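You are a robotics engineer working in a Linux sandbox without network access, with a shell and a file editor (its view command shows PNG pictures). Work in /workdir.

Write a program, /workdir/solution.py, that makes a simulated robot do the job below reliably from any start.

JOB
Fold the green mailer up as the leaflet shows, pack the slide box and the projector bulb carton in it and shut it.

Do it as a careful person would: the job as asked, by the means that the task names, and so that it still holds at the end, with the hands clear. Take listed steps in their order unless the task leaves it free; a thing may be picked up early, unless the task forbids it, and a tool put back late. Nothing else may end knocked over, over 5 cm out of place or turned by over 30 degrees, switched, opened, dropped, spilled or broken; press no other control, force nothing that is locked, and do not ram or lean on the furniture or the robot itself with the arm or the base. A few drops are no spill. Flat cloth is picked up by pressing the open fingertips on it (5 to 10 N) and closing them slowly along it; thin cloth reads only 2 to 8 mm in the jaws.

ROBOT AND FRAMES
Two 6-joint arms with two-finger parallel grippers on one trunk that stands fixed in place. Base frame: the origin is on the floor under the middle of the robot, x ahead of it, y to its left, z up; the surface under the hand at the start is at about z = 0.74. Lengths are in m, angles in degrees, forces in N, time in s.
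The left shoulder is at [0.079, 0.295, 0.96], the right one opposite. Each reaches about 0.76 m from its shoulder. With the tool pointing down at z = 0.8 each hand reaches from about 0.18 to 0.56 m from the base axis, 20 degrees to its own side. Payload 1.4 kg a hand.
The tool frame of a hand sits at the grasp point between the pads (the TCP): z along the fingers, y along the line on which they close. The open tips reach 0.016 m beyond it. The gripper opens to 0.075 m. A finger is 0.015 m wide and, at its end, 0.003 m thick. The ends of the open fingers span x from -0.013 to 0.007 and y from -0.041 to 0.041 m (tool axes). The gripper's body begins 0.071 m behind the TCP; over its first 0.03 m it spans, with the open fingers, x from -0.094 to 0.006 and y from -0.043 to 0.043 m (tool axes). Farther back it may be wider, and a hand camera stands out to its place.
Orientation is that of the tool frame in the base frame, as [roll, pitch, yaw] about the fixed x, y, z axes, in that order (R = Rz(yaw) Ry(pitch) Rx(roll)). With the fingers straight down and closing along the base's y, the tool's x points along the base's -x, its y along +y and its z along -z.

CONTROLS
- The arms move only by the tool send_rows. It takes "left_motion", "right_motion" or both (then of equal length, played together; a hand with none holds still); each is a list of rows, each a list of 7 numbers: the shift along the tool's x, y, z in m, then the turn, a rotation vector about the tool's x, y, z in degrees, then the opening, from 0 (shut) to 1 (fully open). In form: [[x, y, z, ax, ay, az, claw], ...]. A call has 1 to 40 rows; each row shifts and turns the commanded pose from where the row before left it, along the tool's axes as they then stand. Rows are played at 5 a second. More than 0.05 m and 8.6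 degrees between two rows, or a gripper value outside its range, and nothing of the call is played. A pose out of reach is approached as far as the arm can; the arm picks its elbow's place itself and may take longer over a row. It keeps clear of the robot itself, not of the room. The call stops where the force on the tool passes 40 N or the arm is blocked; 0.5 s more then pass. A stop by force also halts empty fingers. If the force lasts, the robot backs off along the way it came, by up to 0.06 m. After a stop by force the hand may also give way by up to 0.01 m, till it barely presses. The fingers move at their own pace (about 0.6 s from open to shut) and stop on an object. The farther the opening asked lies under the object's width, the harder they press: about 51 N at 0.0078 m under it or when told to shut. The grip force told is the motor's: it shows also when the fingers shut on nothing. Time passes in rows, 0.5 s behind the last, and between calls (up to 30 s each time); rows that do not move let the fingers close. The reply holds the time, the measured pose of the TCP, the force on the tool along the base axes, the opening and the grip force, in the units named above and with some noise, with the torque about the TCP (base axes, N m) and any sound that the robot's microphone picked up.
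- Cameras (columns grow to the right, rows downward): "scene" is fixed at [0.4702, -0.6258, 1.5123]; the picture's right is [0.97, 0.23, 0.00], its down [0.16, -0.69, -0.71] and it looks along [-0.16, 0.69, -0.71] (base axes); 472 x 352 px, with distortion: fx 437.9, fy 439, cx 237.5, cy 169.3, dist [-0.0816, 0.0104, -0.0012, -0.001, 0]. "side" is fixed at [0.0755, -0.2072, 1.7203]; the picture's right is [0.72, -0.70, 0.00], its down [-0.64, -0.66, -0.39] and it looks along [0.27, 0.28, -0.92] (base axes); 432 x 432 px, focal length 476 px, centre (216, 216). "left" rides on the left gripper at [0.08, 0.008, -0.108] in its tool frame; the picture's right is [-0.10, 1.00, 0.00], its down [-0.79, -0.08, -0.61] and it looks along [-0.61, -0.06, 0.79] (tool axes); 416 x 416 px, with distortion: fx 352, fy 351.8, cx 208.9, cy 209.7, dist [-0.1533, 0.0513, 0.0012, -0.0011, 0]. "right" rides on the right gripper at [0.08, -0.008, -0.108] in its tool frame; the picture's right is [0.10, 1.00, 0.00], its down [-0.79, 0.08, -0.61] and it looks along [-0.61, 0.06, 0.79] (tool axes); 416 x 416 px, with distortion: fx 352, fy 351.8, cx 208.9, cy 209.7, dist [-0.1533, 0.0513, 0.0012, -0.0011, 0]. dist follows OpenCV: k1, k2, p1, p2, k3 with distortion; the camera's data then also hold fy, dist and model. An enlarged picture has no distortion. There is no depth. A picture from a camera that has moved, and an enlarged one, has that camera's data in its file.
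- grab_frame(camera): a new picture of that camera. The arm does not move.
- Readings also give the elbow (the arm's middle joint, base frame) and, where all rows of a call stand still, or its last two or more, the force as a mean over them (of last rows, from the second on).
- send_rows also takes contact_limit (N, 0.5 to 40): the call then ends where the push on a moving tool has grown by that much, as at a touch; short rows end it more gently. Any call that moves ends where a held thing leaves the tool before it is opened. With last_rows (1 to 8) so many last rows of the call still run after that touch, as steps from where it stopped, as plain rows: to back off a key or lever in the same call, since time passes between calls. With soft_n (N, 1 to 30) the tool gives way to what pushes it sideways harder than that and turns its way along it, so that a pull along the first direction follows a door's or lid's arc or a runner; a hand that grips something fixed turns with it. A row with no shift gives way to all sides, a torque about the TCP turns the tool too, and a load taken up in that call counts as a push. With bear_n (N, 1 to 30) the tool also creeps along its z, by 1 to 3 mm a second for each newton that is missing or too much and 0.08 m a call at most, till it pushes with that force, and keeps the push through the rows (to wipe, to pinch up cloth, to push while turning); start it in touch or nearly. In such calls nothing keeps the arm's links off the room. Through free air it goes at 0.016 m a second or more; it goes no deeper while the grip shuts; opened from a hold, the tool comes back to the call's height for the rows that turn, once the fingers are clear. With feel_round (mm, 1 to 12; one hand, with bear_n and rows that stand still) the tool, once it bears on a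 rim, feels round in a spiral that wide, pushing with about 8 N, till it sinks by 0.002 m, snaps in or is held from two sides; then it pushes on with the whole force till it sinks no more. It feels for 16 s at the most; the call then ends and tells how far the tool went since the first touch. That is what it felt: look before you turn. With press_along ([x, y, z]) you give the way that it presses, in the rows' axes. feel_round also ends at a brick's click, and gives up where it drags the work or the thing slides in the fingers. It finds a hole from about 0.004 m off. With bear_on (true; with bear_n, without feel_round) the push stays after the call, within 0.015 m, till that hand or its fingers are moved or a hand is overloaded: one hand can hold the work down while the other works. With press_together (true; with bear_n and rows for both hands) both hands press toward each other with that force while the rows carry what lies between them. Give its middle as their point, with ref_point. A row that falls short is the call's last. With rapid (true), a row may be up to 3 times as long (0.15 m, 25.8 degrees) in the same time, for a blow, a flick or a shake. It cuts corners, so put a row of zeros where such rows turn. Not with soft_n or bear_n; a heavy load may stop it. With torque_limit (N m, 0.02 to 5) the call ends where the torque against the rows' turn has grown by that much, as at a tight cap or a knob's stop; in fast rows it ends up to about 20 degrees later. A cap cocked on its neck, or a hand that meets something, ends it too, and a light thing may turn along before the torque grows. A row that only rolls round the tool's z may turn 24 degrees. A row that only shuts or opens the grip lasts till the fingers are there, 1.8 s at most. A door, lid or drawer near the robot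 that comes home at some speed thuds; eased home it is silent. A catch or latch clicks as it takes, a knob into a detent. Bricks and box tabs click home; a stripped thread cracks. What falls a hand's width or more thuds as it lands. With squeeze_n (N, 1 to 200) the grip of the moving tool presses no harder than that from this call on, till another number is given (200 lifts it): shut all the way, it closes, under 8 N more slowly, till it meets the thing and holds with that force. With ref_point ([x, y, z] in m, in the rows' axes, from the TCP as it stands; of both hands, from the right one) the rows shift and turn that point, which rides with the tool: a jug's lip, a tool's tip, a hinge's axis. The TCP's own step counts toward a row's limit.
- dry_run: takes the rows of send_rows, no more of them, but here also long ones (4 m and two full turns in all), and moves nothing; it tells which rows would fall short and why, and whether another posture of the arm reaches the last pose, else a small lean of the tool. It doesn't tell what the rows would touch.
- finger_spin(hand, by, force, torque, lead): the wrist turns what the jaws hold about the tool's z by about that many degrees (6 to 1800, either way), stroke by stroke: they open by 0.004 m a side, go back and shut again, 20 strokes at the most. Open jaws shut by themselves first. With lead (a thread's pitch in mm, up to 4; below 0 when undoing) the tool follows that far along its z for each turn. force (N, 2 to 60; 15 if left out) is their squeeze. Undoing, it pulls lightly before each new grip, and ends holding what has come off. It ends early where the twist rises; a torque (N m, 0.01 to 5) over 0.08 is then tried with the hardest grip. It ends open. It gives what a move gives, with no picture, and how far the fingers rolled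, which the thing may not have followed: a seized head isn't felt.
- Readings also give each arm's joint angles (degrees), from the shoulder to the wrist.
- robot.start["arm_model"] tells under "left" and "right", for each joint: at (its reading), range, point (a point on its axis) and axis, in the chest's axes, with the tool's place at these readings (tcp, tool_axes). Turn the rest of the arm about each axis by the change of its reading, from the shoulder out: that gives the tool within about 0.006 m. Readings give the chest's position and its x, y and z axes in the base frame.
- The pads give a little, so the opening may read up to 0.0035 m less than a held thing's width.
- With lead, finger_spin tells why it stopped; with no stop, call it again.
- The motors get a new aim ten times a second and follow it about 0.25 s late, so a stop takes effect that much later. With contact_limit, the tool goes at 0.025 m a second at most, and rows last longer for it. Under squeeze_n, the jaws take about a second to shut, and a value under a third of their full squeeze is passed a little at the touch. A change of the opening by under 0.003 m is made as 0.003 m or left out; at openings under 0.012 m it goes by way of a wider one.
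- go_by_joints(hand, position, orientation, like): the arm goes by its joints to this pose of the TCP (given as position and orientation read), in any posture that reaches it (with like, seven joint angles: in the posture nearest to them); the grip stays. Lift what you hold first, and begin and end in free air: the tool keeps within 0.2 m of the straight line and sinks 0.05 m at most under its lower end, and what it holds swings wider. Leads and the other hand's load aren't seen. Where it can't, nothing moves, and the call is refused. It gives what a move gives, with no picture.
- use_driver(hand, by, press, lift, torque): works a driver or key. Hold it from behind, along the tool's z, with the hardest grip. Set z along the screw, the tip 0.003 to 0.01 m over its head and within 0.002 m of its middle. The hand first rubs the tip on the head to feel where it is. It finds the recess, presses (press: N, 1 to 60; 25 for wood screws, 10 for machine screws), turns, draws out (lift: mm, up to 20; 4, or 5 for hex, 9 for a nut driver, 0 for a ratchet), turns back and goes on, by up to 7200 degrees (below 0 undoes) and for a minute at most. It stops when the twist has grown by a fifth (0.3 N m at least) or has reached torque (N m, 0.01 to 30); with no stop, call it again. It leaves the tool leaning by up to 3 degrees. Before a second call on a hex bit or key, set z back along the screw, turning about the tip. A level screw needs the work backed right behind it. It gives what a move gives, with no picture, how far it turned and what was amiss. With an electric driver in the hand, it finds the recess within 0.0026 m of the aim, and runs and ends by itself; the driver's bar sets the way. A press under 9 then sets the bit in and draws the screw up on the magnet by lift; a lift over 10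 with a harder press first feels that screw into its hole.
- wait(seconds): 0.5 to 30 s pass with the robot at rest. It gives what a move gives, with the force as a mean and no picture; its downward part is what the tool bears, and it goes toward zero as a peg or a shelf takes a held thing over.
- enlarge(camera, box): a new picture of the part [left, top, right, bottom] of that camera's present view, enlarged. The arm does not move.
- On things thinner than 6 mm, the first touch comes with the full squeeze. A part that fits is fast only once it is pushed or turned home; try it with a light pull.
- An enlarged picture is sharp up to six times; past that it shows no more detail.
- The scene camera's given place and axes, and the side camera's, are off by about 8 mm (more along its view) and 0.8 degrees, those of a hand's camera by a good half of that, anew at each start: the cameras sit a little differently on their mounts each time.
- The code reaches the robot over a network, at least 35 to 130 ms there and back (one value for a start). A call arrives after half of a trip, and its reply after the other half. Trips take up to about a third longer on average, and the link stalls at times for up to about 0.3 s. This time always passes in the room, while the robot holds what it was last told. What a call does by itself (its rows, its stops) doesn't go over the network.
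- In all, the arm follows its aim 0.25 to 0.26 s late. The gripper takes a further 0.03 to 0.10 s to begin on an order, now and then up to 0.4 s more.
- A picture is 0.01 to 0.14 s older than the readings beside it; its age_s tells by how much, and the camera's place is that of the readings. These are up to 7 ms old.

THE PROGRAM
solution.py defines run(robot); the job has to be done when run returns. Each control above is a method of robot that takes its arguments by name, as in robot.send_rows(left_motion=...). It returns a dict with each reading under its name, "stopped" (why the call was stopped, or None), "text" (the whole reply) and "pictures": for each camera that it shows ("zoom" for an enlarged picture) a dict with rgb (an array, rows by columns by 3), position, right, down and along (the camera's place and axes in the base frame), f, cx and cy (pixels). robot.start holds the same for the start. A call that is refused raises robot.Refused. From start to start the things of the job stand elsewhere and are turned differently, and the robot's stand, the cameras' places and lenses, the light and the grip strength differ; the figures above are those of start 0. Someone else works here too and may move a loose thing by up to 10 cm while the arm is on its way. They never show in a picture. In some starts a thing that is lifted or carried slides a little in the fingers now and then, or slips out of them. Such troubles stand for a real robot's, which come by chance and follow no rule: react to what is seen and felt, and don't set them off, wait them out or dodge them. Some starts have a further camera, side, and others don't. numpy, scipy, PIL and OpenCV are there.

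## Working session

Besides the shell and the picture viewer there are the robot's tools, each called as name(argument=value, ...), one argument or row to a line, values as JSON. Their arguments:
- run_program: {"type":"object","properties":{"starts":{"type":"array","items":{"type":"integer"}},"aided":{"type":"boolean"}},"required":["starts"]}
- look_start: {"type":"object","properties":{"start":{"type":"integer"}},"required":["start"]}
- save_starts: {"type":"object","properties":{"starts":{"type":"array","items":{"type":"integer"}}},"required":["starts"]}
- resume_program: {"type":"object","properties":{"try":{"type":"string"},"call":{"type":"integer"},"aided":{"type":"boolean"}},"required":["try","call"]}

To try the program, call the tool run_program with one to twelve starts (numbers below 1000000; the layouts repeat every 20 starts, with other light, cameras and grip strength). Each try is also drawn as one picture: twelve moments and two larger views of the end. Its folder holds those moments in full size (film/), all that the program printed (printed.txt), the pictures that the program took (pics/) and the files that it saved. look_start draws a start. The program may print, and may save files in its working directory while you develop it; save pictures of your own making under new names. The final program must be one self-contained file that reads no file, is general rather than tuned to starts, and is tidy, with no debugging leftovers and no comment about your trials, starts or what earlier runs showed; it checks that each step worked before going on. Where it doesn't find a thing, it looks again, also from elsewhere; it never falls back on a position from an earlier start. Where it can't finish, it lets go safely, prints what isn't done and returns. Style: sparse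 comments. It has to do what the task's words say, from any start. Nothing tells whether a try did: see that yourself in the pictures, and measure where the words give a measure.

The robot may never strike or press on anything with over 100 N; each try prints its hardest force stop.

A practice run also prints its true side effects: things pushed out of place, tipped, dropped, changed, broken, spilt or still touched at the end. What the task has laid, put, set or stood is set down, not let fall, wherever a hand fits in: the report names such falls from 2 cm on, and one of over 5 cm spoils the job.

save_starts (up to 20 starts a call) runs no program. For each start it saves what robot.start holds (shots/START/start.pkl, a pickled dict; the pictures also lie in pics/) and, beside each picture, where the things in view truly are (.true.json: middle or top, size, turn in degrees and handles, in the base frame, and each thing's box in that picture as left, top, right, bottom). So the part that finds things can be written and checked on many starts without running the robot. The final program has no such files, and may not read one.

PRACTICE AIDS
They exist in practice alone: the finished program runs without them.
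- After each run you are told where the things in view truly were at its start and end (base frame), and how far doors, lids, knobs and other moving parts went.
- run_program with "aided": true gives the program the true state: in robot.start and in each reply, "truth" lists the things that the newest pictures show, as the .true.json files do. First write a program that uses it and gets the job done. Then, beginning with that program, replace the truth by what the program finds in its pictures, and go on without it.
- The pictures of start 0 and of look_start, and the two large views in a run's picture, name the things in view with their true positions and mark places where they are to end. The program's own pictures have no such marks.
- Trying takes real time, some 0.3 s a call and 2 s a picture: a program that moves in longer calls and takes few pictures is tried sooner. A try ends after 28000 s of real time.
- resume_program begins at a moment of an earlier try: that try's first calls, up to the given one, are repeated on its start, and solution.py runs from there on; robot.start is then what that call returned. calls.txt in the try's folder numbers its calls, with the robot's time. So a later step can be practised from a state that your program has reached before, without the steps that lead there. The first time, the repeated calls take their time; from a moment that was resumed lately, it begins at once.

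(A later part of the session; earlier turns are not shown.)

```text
truly, at the start (base frame, m): green mailer middle [0.283, 0.184, 0.741], turned -124.0 degrees; slide box middle [0.484, 0.311, 0.749], turned 95.0 degrees; green mailer inside top [0.287, 0.181, 0.743], turned -124.0 degrees; projector bulb carton middle [0.302, -0.078, 0.749], turned -52.0 degrees; green mailer left inner wall middle [0.387, 0.339, 0.741], turned to -0.0 degrees (shut 90.0, open 0.0); green mailer left wall top middle [0.368, 0.31, 0.741], turned to -0.0 degrees (shut 90.0, open 0.0); green mailer left front ear middle [0.272, 0.315, 0.741], turned to -0.0 degrees (shut 90.0, open 0.0); green mailer left outer wall middle [0.348, 0.28, 0.741], turned to -0.0 degrees (shut 90.0, open 0.0); green mailer right back ear middle [0.295, 0.053, 0.741], turned to 0.0 degrees (shut 90.0, open 0.0); green mailer right wall top middle [0.199, 0.058, 0.741], turned to -0.0 degrees (shut 90.0, open 0.0); green mailer right lid wing middle [0.368, 0.012, 0.741], turned to 0.0 degrees (shut 90.0, open 0.0); green mailer right inner wall middle [0.179, 0.029, 0.741], turned to -0.0 degrees (shut 90.0, open 0.0); green mailer right outer wall middle [0.219, 0.087, 0.741], turned to -0.0 degrees (shut 90.0, open 0.0); green mailer left back ear middle [0.409, 0.223, 0.741], turned to 0.0 degrees (shut 90.0, open 0.0); green mailer back wall middle [0.353, 0.137, 0.741], turned to -0.0 degrees (shut 90.0, open 0.0); green mailer front wall middle [0.214, 0.23, 0.741], turned to 0.0 degrees (shut 90.0, open 0.0)
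truly, at the end (base frame, m): green mailer middle [0.382, 0.03, 0.741], turned -91.0 degrees; slide box middle [0.381, 0.027, 0.752], turned 89.0 degrees; green mailer inside top [0.386, 0.03, 0.743], turned -91.0 degrees; projector bulb carton middle [0.386, 0.021, 0.771], turned 89.0 degrees; cartridge fuse middle [0.271, -0.38, 0.761], turned -90.0 degrees; cartridge fuse middle [0.319, -0.38, 0.761], turned -90.0 degrees; main plug middle [0.39, -0.38, 0.772], turned -90.0 degrees; knurled panel nut middle [0.21, -0.409, 0.755], turned -90.0 degrees; fuse parts board middle [0.3, -0.38, 0.752], turned -90.0 degrees; knurled panel nut middle [0.21, -0.351, 0.755], turned -90.0 degrees; panel cover middle [0.208, -0.63, 0.751], turned -90.0 degrees; fuse panel middle [0.375, -0.63, 0.763], turned -90.0 degrees; scrap tray middle [0.4, 0.615, 0.754], turned -90.0 degrees; worn impeller middle [0.22, 0.66, 0.753], turned -90.0 degrees; green mailer left wall top middle [0.384, 0.11, 0.807], turned to 80.3 degrees (shut 90.0, open 0.0); green mailer left front ear middle [0.354, 0.111, 0.773], turned to 89.5 degrees (shut 90.0, open 0.0)
truly, parts that move: green mailer left inner wall turns from 90 (shut) to 0 (open) degrees: -0 at the start, -0 to 110.6 on the way, 98.9 at the end; green mailer left wall top turns from 90 (shut) to 0 (open) degrees: -0 at the start, -0.2 to 89.6 on the way, 80.3 at the end; green mailer left front ear turns from 90 (shut) to 0 (open) degrees: -0 at the start, -17.3 to 172 on the way, 89.5 at the end; green mailer left outer wall turns from 90 (shut) to 0 (open) degrees: -0 at the start, -0.6 to 90.6 on the way, 89.6 at the end; green mailer right back ear turns from 90 (shut) to 0 (open) degrees: 0 at the start, -14.2 to 166.2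 on the way, 89.4 at the end; green mailer right wall top turns from 90 (shut) to 0 (open) degrees: -0 at the start, -1 to 99.3 on the way, 87.5 at the end; green mailer right lid wing turns from 90 (shut) to 0 (open) degrees: 0 at the start, -0.6 to 158.5 on the way, 89.1 at the end; green mailer right inner wall turns from 90 (shut) to 0 (open) degrees: -0 at the start, -0.1 to 109.9 on the way, 91.8 at the end

start 63: the program ran to its end; ended at 772 s after 544 calls; force stops 0; side effects: none; picture: runs/140_start63/film.png
truly, at the start (base frame, m): green mailer middle [0.31, -0.07, 0.741], turned -66.0 degrees; slide box middle [0.501, 0.238, 0.749], turned 115.0 degrees; green mailer inside top [0.313, -0.069, 0.743], turned -66.0 degrees; projector bulb carton middle [0.541, -0.211, 0.749], turned 42.0 degrees; knurled panel nut middle [0.31, -0.559, 0.755], turned -90.0 degrees; knurled panel nut middle [0.31, -0.501, 0.755], turned -90.0 degrees; cartridge fuse middle [0.371, -0.53, 0.761], turned -90.0 degrees; cartridge fuse middle [0.419, -0.53, 0.761], turned -90.0 degrees; fuse parts board middle [0.4, -0.53, 0.752], turned -90.0 degrees; main plug middle [0.49, -0.53, 0.772], turned -90.0 degrees; green mailer left wall top middle [0.249, 0.069, 0.741], turned to -0.0 degrees (shut 90.0, open 0.0); green mailer left outer wall middle [0.263, 0.036, 0.741], turned to -0.0 degrees (shut 90.0, open 0.0); green mailer left inner wall middle [0.235, 0.101, 0.741], turned to -0.0 degrees (shut 90.0, open 0.0); green mailer left back ear middle [0.344, 0.057, 0.741], turned to 0.0 degrees (shut 90.0, open 0.0); green mailer left front ear middle [0.193, -0.01, 0.741], turned to -0.0 degrees (shut 90.0, open 0.0); panel cover middle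 [0.308, -0.78, 0.751], turned -90.0 degrees
truly, at the end (base frame, m): green mailer middle [0.364, 0.01, 0.741], turned -88.0 degrees; slide box middle [0.367, 0.008, 0.752], turned 91.0 degrees; green mailer inside top [0.368, 0.01, 0.743], turned -88.0 degrees; projector bulb carton middle [0.366, 0.008, 0.771], turned 91.0 degrees; knurled panel nut middle [0.31, -0.501, 0.755], turned -90.0 degrees; worn impeller middle [0.32, 0.51, 0.753], turned -90.0 degrees; cartridge fuse middle [0.371, -0.53, 0.761], turned -90.0 degrees; knurled panel nut middle [0.31, -0.559, 0.755], turned -90.0 degrees; steel wing nut middle [0.394, 0.646, 0.917], turned -90.0 degrees; cartridge fuse middle [0.419, -0.53, 0.761], turned -90.0 degrees; fuse parts board middle [0.4, -0.53, 0.752], turned -90.0 degrees; main plug middle [0.49, -0.53, 0.772], turned -90.0 degrees; scrap tray middle [0.5, 0.465, 0.754], turned -90.0 degrees; pump strainer middle [0.425, 0.7, 0.904], turned -90.0 degrees; pump housing middle [0.434, 0.692, 0.869], turned -90.0 degrees; pump gasket middle [0.425, 0.7, 0.841], turned -90.0 degrees
truly, parts that move: green mailer left wall top turns from 90 (shut) to 0 (open) degrees: -0 at the start, -0 to 91.3 on the way, 80.4 at the end; green mailer left outer wall turns from 90 (shut) to 0 (open) degrees: -0 at the start, -0.2 to 90.5 on the way, 89.6 at the end; green mailer left inner wall turns from 90 (shut) to 0 (open) degrees: -0 at the start, -0 to 109.7 on the way, 98.9 at the end; green mailer left back ear turns from 90 (shut) to 0 (open) degrees: 0 at the start, -14.5 to 169.9 on the way, 89.5 at the end; green mailer left front ear turns from 90 (shut) to 0 (open) degrees: -0 at the start, -23.3 to 172 on the way, 89.5 at the end; green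 mailer right inner wall turns from 90 (shut) to 0 (open) degrees: -0 at the start, -0 to 107.3 on the way, 87 at the end; green mailer right front ear turns from 90 (shut) to 0 (open) degrees: -0 at the start, -23.3 to 172 on the way, 89.4 at the end; green mailer back wall turns from 90 (shut) to 0 (open) degrees: -0 at the start, -0 to 94.8 on the way, 91.2 at the end

start 71: the program ran to its end; ended at 814 s after 571 calls; force stops 0; side effects: none; picture: runs/140_start71/film.png
truly, at the start (base frame, m): green mailer middle [0.34, -0.076, 0.741], turned -68.0 degrees; slide box middle [0.517, 0.194, 0.749], turned 38.0 degrees; green mailer inside top [0.344, -0.074, 0.743], turned -68.0 degrees; projector bulb carton middle [0.588, -0.203, 0.749], turned -11.0 degrees; worn impeller middle [0.32, 0.51, 0.753], turned -90.0 degrees; knurled panel nut middle [0.31, -0.501, 0.755], turned -90.0 degrees; steel wing nut middle [0.394, 0.646, 0.917], turned -90.0 degrees; knurled panel nut middle [0.31, -0.559, 0.755], turned -90.0 degrees; cartridge fuse middle [0.371, -0.53, 0.761], turned -90.0 degrees; cartridge fuse middle [0.419, -0.53, 0.761], turned -90.0 degrees; fuse parts board middle [0.4, -0.53, 0.752], turned -90.0 degrees; pump strainer middle [0.425, 0.7, 0.904], turned -90.0 degrees; scrap tray middle [0.5, 0.465, 0.754], turned -90.0 degrees; pump housing middle [0.434, 0.692, 0.869], turned -90.0 degrees; pump gasket middle [0.425, 0.7, 0.841], turned -90.0 degrees; main plug middle [0.49, -0.53, 0.772], turned -90.0 degrees
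truly, at the end (base frame, m): green mailer middle [0.363, 0.011, 0.741], turned -90.0 degrees; slide box middle [0.361, 0.012, 0.752], turned -89.0 degrees; green mailer inside top [0.367, 0.011, 0.743], turned -90.0 degrees; projector bulb carton middle [0.364, 0.012, 0.771], turned 90.0 degrees; knurled panel nut middle [0.31, -0.501, 0.755], turned -90.0 degrees; worn impeller middle [0.32, 0.51, 0.753], turned -90.0 degrees; steel wing nut middle [0.394, 0.646, 0.917], turned -90.0 degrees; cartridge fuse middle [0.371, -0.53, 0.761], turned -90.0 degrees; knurled panel nut middle [0.31, -0.559, 0.755], turned -90.0 degrees; cartridge fuse middle [0.419, -0.53, 0.761], turned -90.0 degrees; fuse parts board middle [0.4, -0.53, 0.752], turned -90.0 degrees; main plug middle [0.49, -0.53, 0.772], turned -90.0 degrees; scrap tray middle [0.5, 0.465, 0.754], turned -90.0 degrees; pump strainer middle [0.425, 0.7, 0.904], turned -90.0 degrees; pump housing middle [0.434, 0.692, 0.869], turned -90.0 degrees; pump gasket middle [0.425, 0.7, 0.841], turned -90.0 degrees
truly, parts that move: green mailer right inner wall turns from 90 (shut) to 0 (open) degrees: -0 at the start, -0 to 109.8 on the way, 97.2 at the end; green mailer right front ear turns from 90 (shut) to 0 (open) degrees: -0 at the start, -13.6 to 172 on the way, 89.5 at the end; green mailer right wall top turns from 90 (shut) to 0 (open) degrees: -0 at the start, -1 to 99 on the way, 82.1 at the end; green mailer right outer wall turns from 90 (shut) to 0 (open) degrees: -0 at the start, -1.4 to 90.5 on the way, 89.6 at the end; green mailer back wall turns from 90 (shut) to 0 (open) degrees: -0 at the start, -0 to 96.3 on the way, 91.2 at the end; green mailer right back ear turns from 90 (shut) to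 0 (open) degrees: 0 at the start, -13.8 to 172 on the way, 89.5 at the end; green mailer left back ear turns from 90 (shut) to 0 (open) degrees: 0 at the start, -15.2 to 171.5 on the way, 89.5 at the end; green mailer lid turns from 90 (shut) to 0 (open) degrees: -0 at the start, -6.7 to 91.5 on the way, 91.5 at the end

start 75: the program ran to its end; ended at 133 s after 133 calls; force stops 0; side effects: none; picture: runs/140_start75/film.png
truly, at the start (base frame, m): green mailer middle [0.316, 0.019, 0.741], turned -95.0 degrees; slide box middle [0.566, 0.312, 0.749], turned 92.0 degrees; green mailer inside top [0.32, 0.019, 0.743], turned -95.0 degrees; projector bulb carton middle [0.577, -0.217, 0.749], turned 15.0 degrees; worn impeller middle [0.32, 0.61, 0.753], turned -90.0 degrees; knurled panel nut middle [0.31, -0.459, 0.755], turned -90.0 degrees; knurled panel nut middle [0.31, -0.401, 0.755], turned -90.0 degrees; cartridge fuse middle [0.371, -0.43, 0.761], turned -90.0 degrees; cartridge fuse middle [0.419, -0.43, 0.761], turned -90.0 degrees; scrap tray middle [0.5, 0.565, 0.754], turned -90.0 degrees; pump strainer middle [0.425, 0.8, 0.904], turned -90.0 degrees; pump housing middle [0.434, 0.792, 0.869], turned -90.0 degrees; fuse parts board middle [0.4, -0.43, 0.752], turned -90.0 degrees; pump gasket middle [0.425, 0.8, 0.841], turned -90.0 degrees; main plug middle [0.49, -0.43, 0.772], turned -90.0 degrees; pump motor middle [0.425, 0.8, 0.828], turned -90.0 degrees
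truly, at the end (base frame, m): green mailer middle [0.316, 0.019, 0.741], turned -95.0 degrees; slide box middle [0.566, 0.312, 0.749], turned 92.0 degrees; green mailer inside top [0.32, 0.019, 0.743], turned -95.0 degrees; projector bulb carton middle [0.577, -0.217, 0.749], turned 15.0 degrees; knurled panel nut middle [0.31, -0.401, 0.755], turned -90.0 degrees; knurled panel nut middle [0.31, -0.459, 0.755], turned -90.0 degrees; cartridge fuse middle [0.371, -0.43, 0.761], turned -90.0 degrees; cartridge fuse middle [0.419, -0.43, 0.761], turned -90.0 degrees; fuse parts board middle [0.4, -0.43, 0.752], turned -90.0 degrees; main plug middle [0.49, -0.43, 0.772], turned -90.0 degrees; worn impeller middle [0.32, 0.61, 0.753], turned -90.0 degrees; green mailer left inner wall middle [0.332, 0.205, 0.741], turned to -0.0 degrees (shut 90.0, open 0.0); green mailer left wall top middle [0.329, 0.171, 0.741], turned to -0.0 degrees (shut 90.0, open 0.0); panel cover middle [0.308, -0.68, 0.751], turned -90.0 degrees; green mailer right inner wall middle [0.3, -0.167, 0.741], turned to -0.0 degrees (shut 90.0, open 0.0); scrap tray middle [0.5, 0.565, 0.754], turned -90.0 degrees
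truly, parts that move: green mailer left inner wall turns from 90 (shut) to 0 (open) degrees: -0 at the start, -0 to -0 on the way, -0 at the end; green mailer left wall top turns from 90 (shut) to 0 (open) degrees: -0 at the start, -0 to -0 on the way, -0 at the end; green mailer right inner wall turns from 90 (shut) to 0 (open) degrees: -0 at the start, -0 to -0 on the way, -0 at the end; green mailer back wall turns from 90 (shut) to 0 (open) degrees: -0 at the start, -0 to -0 on the way, -0 at the end; green mailer right back ear turns from 90 (shut) to 0 (open) degrees: 0 at the start, 0 to 0 on the way, 0 at the end; green mailer left back ear turns from 90 (shut) to 0 (open) degrees: 0 at the start, 0 to 0 on the way, 0 at the end; green mailer right outer wall turns from 90 (shut) to 0 (open) degrees: -0 at the start, -0 to -0 on the way, -0 at the end; green mailer front wall turns from 90 (shut) to 0 (open) degrees: 0 at the start, 0 to 0 on the way, 0 at the end

start 64: the program ran to its end; ended at 850 s after 532 calls; force stops 1, the hardest at 40 N; side effects: none; picture: runs/140_start64/film.png
truly, at the start (base frame, m): green mailer middle [0.392, -0.016, 0.741], turned -108.0 degrees; slide box middle [0.645, 0.254, 0.749], turned 171.0 degrees; green mailer inside top [0.396, -0.017, 0.743], turned -108.0 degrees; projector bulb carton middle [0.501, -0.25, 0.749], turned 116.0 degrees; knurled panel nut middle [0.31, -0.451, 0.755], turned -90.0 degrees; knurled panel nut middle [0.31, -0.509, 0.755], turned -90.0 degrees; cartridge fuse middle [0.371, -0.48, 0.761], turned -90.0 degrees; worn impeller middle [0.32, 0.56, 0.753], turned -90.0 degrees; cartridge fuse middle [0.419, -0.48, 0.761], turned -90.0 degrees; fuse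 parts board middle [0.4, -0.48, 0.752], turned -90.0 degrees; main plug middle [0.49, -0.48, 0.772], turned -90.0 degrees; pump strainer middle [0.425, 0.75, 0.904], turned -90.0 degrees; pump housing middle [0.434, 0.742, 0.869], turned -90.0 degrees; scrap tray middle [0.5, 0.515, 0.754], turned -90.0 degrees; pump gasket middle [0.425, 0.75, 0.841], turned -90.0 degrees; panel cover middle [0.308, -0.73, 0.751], turned -90.0 degrees
truly, at the end (base frame, m): green mailer middle [0.347, 0.02, 0.741], turned -83.0 degrees; slide box middle [0.347, 0.015, 0.752], turned 96.0 degrees; green mailer inside top [0.35, 0.02, 0.743], turned -83.0 degrees; projector bulb carton middle [0.348, 0.021, 0.771], turned -83.0 degrees; knurled panel nut middle [0.31, -0.451, 0.755], turned -90.0 degrees; knurled panel nut middle [0.31, -0.509, 0.755], turned -90.0 degrees; cartridge fuse middle [0.371, -0.48, 0.761], turned -90.0 degrees; cartridge fuse middle [0.419, -0.48, 0.761], turned -90.0 degrees; worn impeller middle [0.32, 0.56, 0.753], turned -90.0 degrees; fuse parts board middle [0.4, -0.48, 0.752], turned -90.0 degrees; main plug middle [0.49, -0.48, 0.772], turned -90.0 degrees; scrap tray middle [0.5, 0.515, 0.754], turned -90.0 degrees; pump strainer middle [0.425, 0.75, 0.904], turned -90.0 degrees; green mailer left wall top middle [0.337, 0.099, 0.807], turned to 82.1 degrees (shut 90.0, open 0.0); pump housing middle [0.434, 0.742, 0.869], turned -90.0 degrees; pump gasket middle [0.425, 0.75, 0.841], turned -90.0 degrees
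truly, parts that move: green mailer right inner wall turns from 90 (shut) to 0 (open) degrees: -0 at the start, -0 to 109.3 on the way, 92.7 at the end; green mailer right wall top turns from 90 (shut) to 0 (open) degrees: -0 at the start, -1.1 to 99.1 on the way, 86.6 at the end; green mailer back wall turns from 90 (shut) to 0 (open) degrees: -0 at the start, -0 to 93.5 on the way, 91.2 at the end; green mailer right outer wall turns from 90 (shut) to 0 (open) degrees: -0 at the start, -9.9 to 90.5 on the way, 89.6 at the end; green mailer right back ear turns from 90 (shut) to 0 (open) degrees: 0 at the start, -32 to 172 on the way, 89.5 at the end; green mailer front wall turns from 90 (shut) to 0 (open) degrees: 0 at the start, 0 to 144 on the way, 89.2 at the end; green mailer right front ear turns from 90 (shut) to 0 (open) degrees: -0 at the start, -16.3 to 172 on the way, 89.5 at the end; green mailer left back ear turns from 90 (shut) to 0 (open) degrees: 0 at the start, -27.5 to 162.5 on the way, 89.5 at the end

start 72: the program ran to its end; ended at 765 s after 495 calls; force stops 0; side effects: none; picture: runs/140_start72/film.png
truly, at the start (base frame, m): green mailer middle [0.323, 0.011, 0.741], turned -102.0 degrees; slide box middle [0.522, 0.168, 0.749], turned -6.0 degrees; green mailer inside top [0.327, 0.01, 0.743], turned -102.0 degrees; projector bulb carton middle [0.497, -0.241, 0.749], turned 120.0 degrees; steel wing nut middle [0.344, 0.646, 0.917], turned -90.0 degrees; pump strainer middle [0.375, 0.7, 0.904], turned -90.0 degrees; pump housing middle [0.384, 0.692, 0.869], turned -90.0 degrees; worn impeller middle [0.27, 0.51, 0.753], turned -90.0 degrees; pump gasket middle [0.375, 0.7, 0.841], turned -90.0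 degrees; green mailer right inner wall middle [0.284, -0.171, 0.741], turned to -0.0 degrees (shut 90.0, open 0.0); green mailer right wall top middle [0.291, -0.137, 0.741], turned to -0.0 degrees (shut 90.0, open 0.0); green mailer right back ear middle [0.382, -0.106, 0.741], turned to 0.0 degrees (shut 90.0, open 0.0); green mailer right outer wall middle [0.298, -0.102, 0.741], turned to -0.0 degrees (shut 90.0, open 0.0); scrap tray middle [0.45, 0.465, 0.754], turned -90.0 degrees; pump motor middle [0.375, 0.7, 0.828], turned -90.0 degrees; green mailer right lid wing middle [0.465, -0.117, 0.741], turned to 0.0 degrees (shut 90.0, open 0.0)
truly, at the end (base frame, m): green mailer middle [0.379, 0.019, 0.741], turned -91.0 degrees; slide box middle [0.383, 0.02, 0.752], turned -92.0 degrees; green mailer inside top [0.383, 0.019, 0.743], turned -91.0 degrees; projector bulb carton middle [0.382, 0.018, 0.771], turned -91.0 degrees; knurled panel nut middle [0.26, -0.501, 0.755], turned -90.0 degrees; steel wing nut middle [0.344, 0.646, 0.917], turned -90.0 degrees; cartridge fuse middle [0.321, -0.53, 0.761], turned -90.0 degrees; worn impeller middle [0.27, 0.51, 0.753], turned -90.0 degrees; cartridge fuse middle [0.369, -0.53, 0.761], turned -90.0 degrees; knurled panel nut middle [0.26, -0.559, 0.755], turned -90.0 degrees; fuse parts board middle [0.35, -0.53, 0.752], turned -90.0 degrees; main plug middle [0.44, -0.53, 0.772], turned -90.0 degrees; scrap tray middle [0.45, 0.465, 0.754], turned -90.0 degrees; pump strainer middle [0.375, 0.7, 0.904], turned -90.0 degrees; pump housing middle [0.384, 0.692, 0.869], turned -90.0 degrees; pump motor middle [0.375, 0.7, 0.828], turned -90.0 degrees
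truly, parts that move: green mailer right inner wall turns from 90 (shut) to 0 (open) degrees: -0 at the start, -0 to 110.3 on the way, 94 at the end; green mailer right wall top turns from 90 (shut) to 0 (open) degrees: -0 at the start, -1 to 99.1 on the way, 85.3 at the end; green mailer right back ear turns from 90 (shut) to 0 (open) degrees: 0 at the start, -14.7 to 172 on the way, 89.5 at the end; green mailer right outer wall turns from 90 (shut) to 0 (open) degrees: -0 at the start, -0.8 to 90.5 on the way, 89.6 at the end; green mailer right lid wing turns from 90 (shut) to 0 (open) degrees: 0 at the start, -1.3 to 159.8 on the way, 89.3 at the end; green mailer left inner wall turns from 90 (shut) to 0 (open) degrees: -0 at the start, -0 to 109.1 on the way, 98.7 at the end; green mailer back wall turns from 90 (shut) to 0 (open) degrees: -0 at the start, -0 to 101.1 on the way, 91.2 at the end; green mailer left back ear turns from 90 (shut) to 0 (open) degrees: 0 at the start, -15.4 to 172 on the way, 89.5 at the end
```

```bash
cd /workdir && cat st.sh lg.sh; ./st.sh 140 2; for d in runs/140_*; do echo $d $(grep -c "Drawing" $d/log.txt) $(grep -c STOP $d/log.txt) $(grep cams $d/log.txt); done; grep -h "Drawing\|STOP\|TROUBLE\|not heard" runs/140_*/log.txt | cut -c1-220
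```

```text
#!/bin/bash
# st.sh run n : how each ended
for d in runs/$1_start*; do echo "#### ${d##*_} $(grep '==' $d/log.txt | tail -1) $(grep -i error $d/printed.txt | tail -1 | cut -c1-150)"; grep -v '^==\|^end' $d/log.txt | tail -${2:-1} | cut -c1-200; done
#!/bin/bash
# lg.sh run from_stage [to_stage] : part of each log
for d in runs/$1_start*; do echo "#### ${d##*_}"; awk -v a="$2" -v b="$3" 'BEGIN{p=(a=="")} p{print} $1=="=="&&$2==a{p=1} $1=="=="&&$2==b{exit}' $d/log.txt | cut -c1-170; done
#### start61 == close 545 t=815 
lid l [-60 -0 66] e [-0 3 -1] g74.8 
 @543 shut [359 13] 1   li=88?
#### start63 == close 544 t=772 
lid l [-61 0 66] e [2 3 -3] g75.0 
 @542 shut [364 12] 2   li=90? tu=90?
#### start64 == close 532 t=850 
lid l [-62 4 66] e [-3 6 -1] g74.9 
 @530 shut [350 15] 6   li=90? tu=90?
#### start66 == close 605 t=882 
 @602 shut [373 31] -1   li=91?
drift
#### start68 == close 567 t=802 
lid l [-60 3 66] e [0 3 -2] g74.5 
 @565 shut [361 9] -1   li=90? tu=90?
#### start69 == close 570 t=880 
 @567 shut [358 20] 2   li=90? tu=90? Rin=93/96
drift
#### start71 == close 571 t=814 
 @568 shut [360 9] -0   li=89? tu=90?
drift
#### start72 == close 495 t=766 
lid l [-59 2 66] e [2 -0 -1] g75.0 
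 @493 shut [368 19] -0   li=90?
#### start73 == close 549 t=795 
lid l [-61 1 66] e [2 1 -2] g75.0 
 @547 shut [359 13] 2   li=90?
#### start74 == close 547 t=793 
 @544 shut [360 13] -1   li=91?
drift
#### start75 == survey 59 t=77 
 @124 item slide 0.24 [568 280 740] [-37 3 1 -0]
TROUBLE the slide box is not found
#### start78 == close 492 t=773 
lid l [-62 -1 66] e [0 5 -2] g75.0 
 @490 shut [356 13] 2   li=90? tu=90?
runs/140_start61 0 0 cams ['scene', 'right', 'left', 'side']
runs/140_start63 0 0 cams ['scene', 'right', 'left', 'side']
runs/140_start64 0 1 cams ['scene', 'right', 'left']
runs/140_start66 0 2 cams ['scene', 'right', 'left', 'side']
runs/140_start68 0 0 cams ['scene', 'right', 'left', 'side']
runs/140_start69 0 1 cams ['scene', 'right', 'left', 'side']
runs/140_start71 0 1 cams ['scene', 'right', 'left', 'side']
runs/140_start72 0 0 cams ['scene', 'right', 'left']
runs/140_start73 0 0 cams ['scene', 'right', 'left', 'side']
runs/140_start74 0 1 cams ['scene', 'right', 'left', 'side']
runs/140_start75 0 0 cams ['scene', 'right', 'left']
runs/140_start78 0 0 cams ['scene', 'right', 'left']
STOP in row 10 (left hand): the force on the tool passed its limit at 40 N (t move<pry<step<insist l [76 98 23] F[-1 1 21] q[37 64 59 78 111 38]
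STOP in row 2 (left hand): the held thing left the tool; the commanded pose i move<pry<pry_front<insist l [-82 71 27] F[1 -1 2] q[40 57 73 73 72 -56]
STOP in row 5 (left hand): the held thing left the tool; the commanded pose i move<lay_lid<shut<insist l [-17 1 111] F[0 -1 3] q[44 9 132 -6 75 -52]
STOP in row 3 (left hand): the held thing left the tool; the commanded pose i move<lay_lid<shut<insist l [-18 1 108] F[-1 1 1] q[46 9 135 -11 79 -51]
STOP in row 5 (left hand): the held thing left the tool; the commanded pose i move<shut<insist<close l [-40 10 78] F[-1 1 2] q[50 14 130 4 86 -49]
STOP in row 5 (left hand): the held thing left the tool; the commanded pose i move<lay_lid<shut<insist l [23 4 145] F[1 -0 5] q[31 39 75 59 49 -53]
TROUBLE the slide box is not found
```

```bash
cd /workdir && cat runs/140_start75/log.txt | cut -c1-400 | head -40; ls runs/140_start75
```

```text
cams ['scene', 'right', 'left']
survey [12, 12] 26 chi 0.62 1.38 [6 3 0] [-0 0 -0 -2 -0 -2] [-1 0 -0 -3 -3 -2]
== survey 59 t=77
 @62 item slide 0.49 [567 309 740] [-7 3 1 -0]
 @63 item slide 0.19 [475 549 740] [237 85 1 -1]
 @64 item slide 0.21 [403 506 740] [197 158 1 -80]
 @66 item slide 0.00 [404 -460 740] [-769 198 1 89]
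 @67 item slide 0.24 [568 280 740] [-37 3 1 -0]
 @73 item slide 0.49 [567 310 740] [-6 3 1 -1]
 @74 item slide 0.49 [567 310 740] [-7 3 1 -1]
 @76 item slide 0.33 [579 522 740] [205 -19 1 -5]
 @80 item slide 0.49 [566 310 740] [-6 3 1 -1]
 @82 item slide 0.33 [580 523 740] [206 -19 1 -5]
 @83 item slide 0.14 [405 -393 740] [-701 195 1 88]
 @89 item slide 0.49 [567 309 740] [-7 3 1 -0]
 @90 item slide 0.20 [475 549 740] [237 84 1 -0]
 @91 item slide 0.29 [423 530 740] [219 137 1 -0]
 @94 item slide 0.22 [727 -562 740] [-884 -120 1 70]
 @95 item slide 0.18 [409 -463 740] [-772 193 1 88]
 @96 item slide 0.16 [553 -469 740] [-784 51 1 88]
 @103 item slide 0.34 [567 316 740] [-1 3 1 -0]
 @104 item slide 0.19 [475 549 740] [237 85 1 -1]
 @105 item slide 0.25 [426 521 740] [210 135 1 4]
 @110 item slide 0.32 [567 316 740] [-1 2 1 0]
 @111 item slide 0.15 [404 -394 740] [-703 196 1 89]
 @118 item slide 0.49 [567 310 740] [-6 3 1 -0]
 @119 item slide 0.19 [475 539 740] [226 84 1 -1]
 @120 item slide 0.24 [399 547 740] [238 160 1 88]
 @124 item slide 0.24 [568 280 740] [-37 3 1 -0]
TROUBLE the slide box is not found
calls.txt
cp_survey.pkl
film
film.png
item_062_sl.pkl
item_063_sl.pkl
item_064_sl.pkl
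item_066_sl.pkl
item_067_sl.pkl
item_073_sl.pkl
item_074_sl.pkl
item_076_sl.pkl
item_080_sl.pkl
item_082_sl.pkl
item_083_sl.pkl
item_089_sl.pkl
item_090_sl.pkl
item_091_sl.pkl
item_094_sl.pkl
item_095_sl.pkl
item_096_sl.pkl
item_103_sl.pkl
item_104_sl.pkl
item_105_sl.pkl
item_110_sl.pkl
item_111_sl.pkl
item_118_sl.pkl
item_119_sl.pkl
item_120_sl.pkl
item_124_sl.pkl
log.txt
pics
printed.txt
solution.py
```

```bash
cd /workdir && cat src/sight.py && cat i7.py && python3 i7.py runs/140_start75/item_062_sl.pkl
```

```text
def chart():
    """A map of the flat blank that numbers its panels, and points along their edges: panel, place, outward normal, cut or creased."""
    cells, rim = np.full((1000, 1200), 255, np.uint8), []
    for k, (*_, outline) in enumerate(PANELS.values()):
        cv2.fillPoly(cells, [np.round(16 * (2000 * outline + (300, 500))).astype(np.int32)], k, shift=4)
        outward = np.sign(cv2.contourArea(outline.astype(np.float32), True))
        for a, b in zip(outline, np.roll(outline, -1, 0)):
            n = int(np.linalg.norm(b - a) / 0.005)
            rim += [(k, *(a + (i + 0.5) / n * (b - a)), 0, *np.cross([*unit(b - a), 0], outward * Z)) for i in range(n)]
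    rim = np.array(rim)
    return cells, rim[:, 0].astype(int), rim[:, 1:4], rim[:, 4:]


def panel_at(p):
    cell = np.clip(2000 * p[..., :2] + (300.5, 500.5), 0, (1199, 999)).astype(int)
    return CHART[cell[..., 1], cell[..., 0]]


def lineage(name):
    return [name] + lineage(PANELS[name][0]) if name else []


CHART, RIM_PANEL, RIM, RIM_OUT = chart()
CUT = panel_at(RIM + 0.001 * RIM_OUT) == 255
MOVES = np.array([[name in lineage(panel) for name in ["base"] * 6 + CREASES] for panel in PANELS])


def stacked(frame, angle):
    return np.array(list(panel_poses(frame, angle).values()))


def faces(angle, step):
    """Points all over the mailer, in its own frame."""
    p = np.mgrid[-0.12:0.28:step, -0.22:0.22:step, :1].reshape(3, -1).T
    return np.vstack([at(T, p[panel_at(p) == k]) for k, T in enumerate(stacked(np.eye(4), angle))])


def box(xs, ys, zs):
    return [(x, y, z) for x in xs for y in ys for z in zs]


def arm_parts(arm):
    """Sets of points whose hulls cover an arm."""
    g = 500 * arm.opening
    T, joints = arm.true(), at(arm.stand, arm.kin.chain(arm.true_q())[1])
    hand = [box((-6, 8), (s * g, s * (g + 3)), [16]) + box((-85, 8), (s * g, s * (g + 22)), [-55]) for s in (1, -1)]
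    hand += [box((-98, 8), (-g - 45, g + 45), (-55, -90)), box((-80, -10), (-35, 35), (-90, -200))]
    hand += [box((-15, 75), (-12, 12), (-118, -130)), box((70, 106), (-26, 26), (-112, -140))]
    links = np.vstack([np.linspace(a, b, 12) for a, b in zip(joints[:4], joints[1:5])])
    return [at(T, mm(*part)) for part in hand] + [p + 0.036 * np.array(box(*[(-1, 1)] * 3)) for p in links]


def camera_pose(cam):
    return pose(cam["position"], Rot.from_matrix(np.column_stack([cam["right"], cam["down"], cam["along"]])).as_matrix())


def nudge(x):
    return pose(x[:3], Rot.from_rotvec(x[3:6], degrees=True).as_matrix())


def twists(T):
    """The motions of a shift along each axis of T and of a degree's turn about it."""
    a = T[:3, :3].T
    return np.block([[a, 0 * a], [np.radians(np.cross(T[:3, 3], a)), np.radians(a)]])


class View:
    """A picture without distortion, taken from the pose T. What the arms hide counts as unknown."""

    def __init__(self, name, cam, T, hulls):
        self.name, self.T, self.told = name, T, camera_pose(cam)
        self.f, self.c = np.array([cam["f"], cam.get("fy", cam["f"])]), np.array([cam["cx"], cam["cy"]])
        K = np.array([[self.f[0], 0, self.c[0]], [0, self.f[1], self.c[1]], [0, 0, 1]])
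        self.rgb = cv2.undistort(np.float32(cam["rgb"]), K, np.array(cam.get("dist", np.zeros(5)), float))
        free = np.ones(self.rgb.shape[:2], np.uint8)
        for hull in hulls:
            if at(inv(T), hull)[:, 2].min() > 0.012:
                cv2.fillConvexPoly(free, cv2.convexHull(self.project(hull).astype(np.int32)), 0)
        self.free = np.float32(cv2.erode(free, np.ones((9, 9))))
        self.logs = cv2.split(np.log(cv2.GaussianBlur(self.rgb + 6, (0, 0), 0.7)))
        self.light = cv2.GaussianBlur(self.rgb[..., 1] + 6, (0, 0), 4)
        self.tint = cv2.GaussianBlur(self.rgb @ np.float32([-0.59, 1, -0.41]), (0, 0), 0.7) / self.light / 0.3
        self.pale = self.free * np.clip(2 - 2.5 * np.abs(self.tint), 0, 1)
        self.green = np.float32(np.clip(3 * self.tint - 1.5, -self.free, 1))

    def paint(self, name):
        """How much each pixel has of an item's colour."""
        if name == "slide box":
            return self.free * np.clip(-self.tint - 0.4, 0, 1)
        return self.free * np.clip(2.5 * cv2.GaussianBlur(self.rgb @ np.float32([-0.85, 0, 1]), (0, 0), 0.7) / self.light - 0.1, 0, 1)

    def label(self, name, P, gain):
        """For each pair of points, one in each half of P: is the first on a pale label, and the second on the item's rim?"""
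        inner, outer = np.split(self.project(P), 2, 1)
        red, green, blue = (self.read(channel, inner) - self.read(channel, outer) for channel in self.logs)
        hue = (green - red) / 0.45 if name == "slide box" else (red - blue) / 0.2
        return np.clip(gain * np.minimum(green / 0.35, hue), 0, 1) * self.read(self.pale, inner) * self.read(self.free, outer)

    def project(self, P):
        local = at(inv(self.T), P)
        return np.where(local[..., 2:] > 0.01, local[..., :2] / np.maximum(local[..., 2:], 0.01) * self.f + self.c, -99)

    def rays(self, uv):
        return np.c_[(uv - self.c) / self.f, np.ones(len(uv))] @ self.T[:3, :3].T

    def read(self, image, uv):
        return cv2.remap(image, np.float32(uv).reshape(len(uv), -1, 2), None, cv2.INTER_LINEAR).reshape(uv.shape[:-1])

    def cast(self, poses, uv):
        """The number of the panel that each pixel would show, or -1."""
        eye = np.einsum("kij,ki->kj", poses[:, :3, :3], self.T[:3, 3] - poses[:, :3, 3])[:, None]
        rays = self.rays(uv) @ poses[:, :3, :3] + 1e-12
        depth = (np.sign(eye[..., 2]) * HALF - eye[..., 2]) / rays[..., 2]
        hit = (panel_at(eye + depth[..., None] * rays) == np.arange(len(poses))[:, None]) & (depth > 0)
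        return np.where(hit.any(0), np.where(hit, depth, 9).argmin(0), -1)

    def edges(self, poses, reach):
        """Looks for the ends of the green faces, up to reach from where they should be.
        For each point: how clear its edge is, how far out it lies, how it answers a twist, and its panel."""
        R, eye = poses[RIM_PANEL, :3, :3], self.T[:3, 3]
        P, out = np.einsum("nij,nj->ni", R, RIM) + poses[RIM_PANEL, :3, 3], np.einsum("nij,nj->ni", R, RIM_OUT)
        P += HALF * R[..., 2] * np.sign(((eye - P) * R[..., 2]).sum(1))[:, None]
        across = np.cross(P - eye, np.cross(R[..., 2], out))
        across *= (np.sign((across * out).sum(1)) / np.linalg.norm(across, axis=1))[:, None]
        uv, normal = self.project(P), across @ self.T[:3, :2]
        normal /= np.linalg.norm(normal, axis=1)[:, None] + 1e-9
        scale = ((self.project(P + 0.001 * across) - uv) * normal).sum(1) / 0.001
        k = np.flatnonzero((self.read(self.free, uv + 2 * normal) > 0.9) & (scale > 0))
        rind = CUT[k] * 2 * HALF * scale[k] * np.sign(((eye - P[k]) * out[k]).sum(1)) * np.abs((R[k, :, 2] * across[k]).sum(1))
        k = k[(self.cast(poses, uv[k] - 2 * normal[k]) == RIM_PANEL[k]) & ((self.cast(poses, uv[k] + 3 * normal[k]) < 0) | (rind > 1.5))]
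        if not len(k):
            return np.zeros(0), np.zeros(0), np.zeros((0, 6)), k
        span = np.linspace(-1, 1, 31)
        steps = np.maximum(3, reach * scale[k])[:, None] * span
        half = np.maximum(1.2, steps[:, 16:17])
        inner, outer = (uv[k, None] + (steps + s * half)[..., None] * normal[k, None] for s in (-1, 1))
        behind, beyond = self.read(self.tint, inner), self.read(self.tint, outer)
        drop = behind - beyond
        liked = drop * (behind > 0.4) * (beyond < 0.55) * self.read(self.free, outer) * (1 - 0.4 * span ** 2)
        n, best = np.arange(len(k)), liked[:, 1:-1].argmax(1) + 1
        a, b, c = (drop[n, best + i] for i in (-1, 0, 1))
        miss = (steps[n, best] + steps[:, 16] * np.clip(0.5 * (a - c) / np.minimum(a - 2 * b + c, -1e-6), -1, 1)) / scale[k]
        return np.clip(4 * liked[n, best] - 0.8, 0, 1), miss, np.c_[across[k], np.cross(P[k], across[k])], RIM_PANEL[k]

    def agreement(self, poses):
        """How well the mailer, laid out so, explains the picture: by its area and by its edges."""
        step = np.clip(0.005 * self.f[0] / np.linalg.norm(poses[0, :3, 3] - self.T[:3, 3]), 5, 9)
        uv = np.mgrid[2:self.rgb.shape[1]:step, 2:self.rgb.shape[0]:step].reshape(2, -1).T
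        green = self.read(self.green, uv)
        clear, miss, _, _ = self.edges(poses, 0.004)
        return green[green != 0] @ (self.cast(poses, uv[green != 0]) >= 0) + 2 * (clear * np.exp(-(miss / 0.003) ** 2) - 0.3).sum()


def level(T, shift, yaw):
    return pose(T[:3, 3] + shift, rot(Z, yaw) @ T[:3, :3])


def scan(evidence, points, T, reach, turn, count=10):
    """The pose near T, on the table, where the points that ride on it gather most evidence."""
    shifts = np.mgrid[-1:1:(2 * count + 1) * 1j, -1:1:(2 * count + 1) * 1j, :1].reshape(3, -1).T * reach
    yaws = np.linspace(-turn, turn, 2 * count + 1)
    scores = np.array([evidence(at(level(T, 0, yaw), points) + shifts[:, None]) for yaw in yaws])
    yaw, shift = np.unravel_index((scores - 1e-3 * np.abs(yaws)[:, None] - np.linalg.norm(shifts, axis=1)).argmax(), scores.shape)
    return level(T, shifts[shift], yaws[yaw])


def greenness(views):
    return lambda P: sum(v.read(v.green, v.project(P)).sum(1) for v in views)


def fit(views, frame, angle, spread, play, reaches=(0.012, 0.008, 0.005, 0.003, 0.002)):
    """Fits the mailer's frame and creases, each within its spread, to the edges seen. Each view may move by the play.
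    Returns them with the information matrix of all these unknowns, and the share of edges found."""
    sigma = np.r_[spread, np.tile(np.repeat(play, 3), len(views))]
    x, n, cameras = np.zeros(len(sigma)), len(spread), [v.T for v in views]
    now, bent = frame, angle
    for reach in reaches:
        poses = stacked(now, bent)
        hinges = [(at(T, PANELS[c][1]), np.radians(T[:3, :3] @ PANELS[c][2])) for c, T in zip(CREASES, poses[1:])]
        motions = np.vstack([twists(now)] + [np.r_[np.cross(p, a), a] for p, a in hinges])
        seen = [v.edges(poses, reach) for v in views]
        J = np.hstack([np.vstack([W @ motions.T * MOVES[panel] for _, _, W, panel in seen]), block_diag(*[-s[2] @ twists(v.T).T for s, v in zip(seen, views)])])
        clear, miss = (np.concatenate([s[i] for s in seen]) for i in (0, 1))
        step = np.zeros(len(x))
        for width in (0.8 * reach, 0.5 * reach, 0.3 * reach, 0.3 * reach):
            weight = clear / (1 + ((miss - J @ step) / width) ** 2) ** 2 / (0.001 + 0.1 * reach) ** 2
            information = J.T * weight @ J + np.diag(sigma ** -2.0)
            step = np.linalg.solve(information, J.T * weight @ miss - x / sigma ** 2)
        x += step
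        now, bent = frame @ nudge(x), {c: angle[c] + d for c, d in zip(CREASES, x[6:])}
        for v, T, d in zip(views, cameras, x[n:].reshape(-1, 6)):
            v.T = T @ nudge(d)
    return now, bent, information, ((clear > 0.5) & (np.abs(miss) < 0.0015)).sum() / (len(clear) + 10)


def ring(name, grow):
    """Points round an item's label."""
    corners = rectangle(pose(Z * SIZE[name][2]), -LABEL[name] / 2 - grow, LABEL[name] / 2 + grow)
    return np.vstack([np.linspace(a, b, n + 2)[1:-1] for a, b, n in zip(corners, np.roll(corners, -1, 0), (8, 4, 8, 4))])


def match_label(views, name, near):
    """The pose where the item's label shows best, and how clearly it shows in the best view, from 0 to 1."""
    if not views:
        return 0, near
    points = np.vstack([ring(name, -0.0025), ring(name, 0.0025)])

    def evidence(P):
        return sum(v.label(name, P, 0.5).sum(1) for v in views)

    T = scan(evidence, points, scan(evidence, points, near, 0.045, 90, 15), 0.005, 8, 7)
    P = at(T, points)[None]
    return max(v.label(name, P, 1).sum() / max(v.read(v.free, v.project(P)).sum() / 2, 18) for v in views), T


def candidates(views, name):
    """Poses on the table where the item's colour shows, the likeliest first."""
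    top = np.mgrid[0.15:0.8:0.005, -0.6:0.6:0.005, :1].transpose(1, 2, 3, 0)[:, :, 0] + Z * (TABLE + SIZE[name][2])
    amount, seen = np.zeros((2, *top.shape[:2]), np.float32)
    for v in views:
        amount += v.read(v.paint(name), v.project(top))
        seen += v.read(v.free, v.project(top))
    amount = cv2.GaussianBlur(amount / (seen + 1), (0, 0), 6)
    peaks = sorted(np.argwhere((amount == cv2.dilate(amount, np.ones((9, 9)))) & (amount > 0.015)), key=lambda k: -amount[tuple(k)])
    matches = [match_label(views, name, pose([*top[tuple(k)][:2], TABLE])) for k in peaks[:8]]
    return [T for score, T in sorted(matches, key=lambda m: -m[0]) if score > 0.06]


def track(views, frame, angle, doubt, loose):
    """Follows the mailer from its last frame and angles. The creases in doubt are searched over their ranges, the loose ones may
    have given a little. Returns the frame, the angles and the share of edges found."""
    cameras, angle = [v.T for v in views], dict(angle)
    spread = np.r_[0.01, 0.01, 0.001, 1, 1, 4, [12 if c in doubt else 4 if c in loose else 1e-6 for c in CREASES]]
    for reaches in ((0.016, 0.012, 0.008, 0.005), (0.008, 0.005, 0.003, 0.002)):
        for c, (low, high) in doubt.items():
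            options = np.arange(low, high + 1, 4.0)
            angle[c] = max(options, key=lambda a: sum(v.agreement(stacked(frame, {**angle, c: a})) for v in views) - 0.05 * abs(a - angle[c]))
        for v, T in zip(views, cameras):
            v.T = T
        frame, angle, _, share = fit(views, frame, angle, spread, (0.001, 0.12), reaches)
    return frame, {**angle, **{c: np.clip(angle[c], *span) for c, span in doubt.items()}}, share


from lib import *
rows=[]
for f in sys.argv[1:]:
    args,name,near,T0,truth,gauge=pickle.load(open(f,'rb'))
    views=[View(*a) for a in args]
    sc,T=match_label(views,name,near)
    for v in views:
        im=v.rgb.clip(0,255).astype(np.uint8)[:,:,::-1].copy()
        for g,c in ((-.0025,(0,0,255)),(.0025,(0,255,0))):
            for q in v.project(at(T,ring(name,g))): cv2.circle(im,tuple(q.round().astype(int).tolist()),2,c,-1)
        P=at(T,np.vstack([ring(name,-.0025),ring(name,.0025)]))[None]
        print(v.name,v.label(name,P,1).round(1))
        rows.append(cv2.resize(im,(330,330)))
cv2.imwrite('v/a.png',np.hstack(rows[:6]))
scene [[1.  1.  1.  1.  1.  1.  1.  1.  1.  1.  0.9 0.8 0.  0.  0.  0.  0.  0.  0.  0.  0.  0.  0.  0. ]]
```

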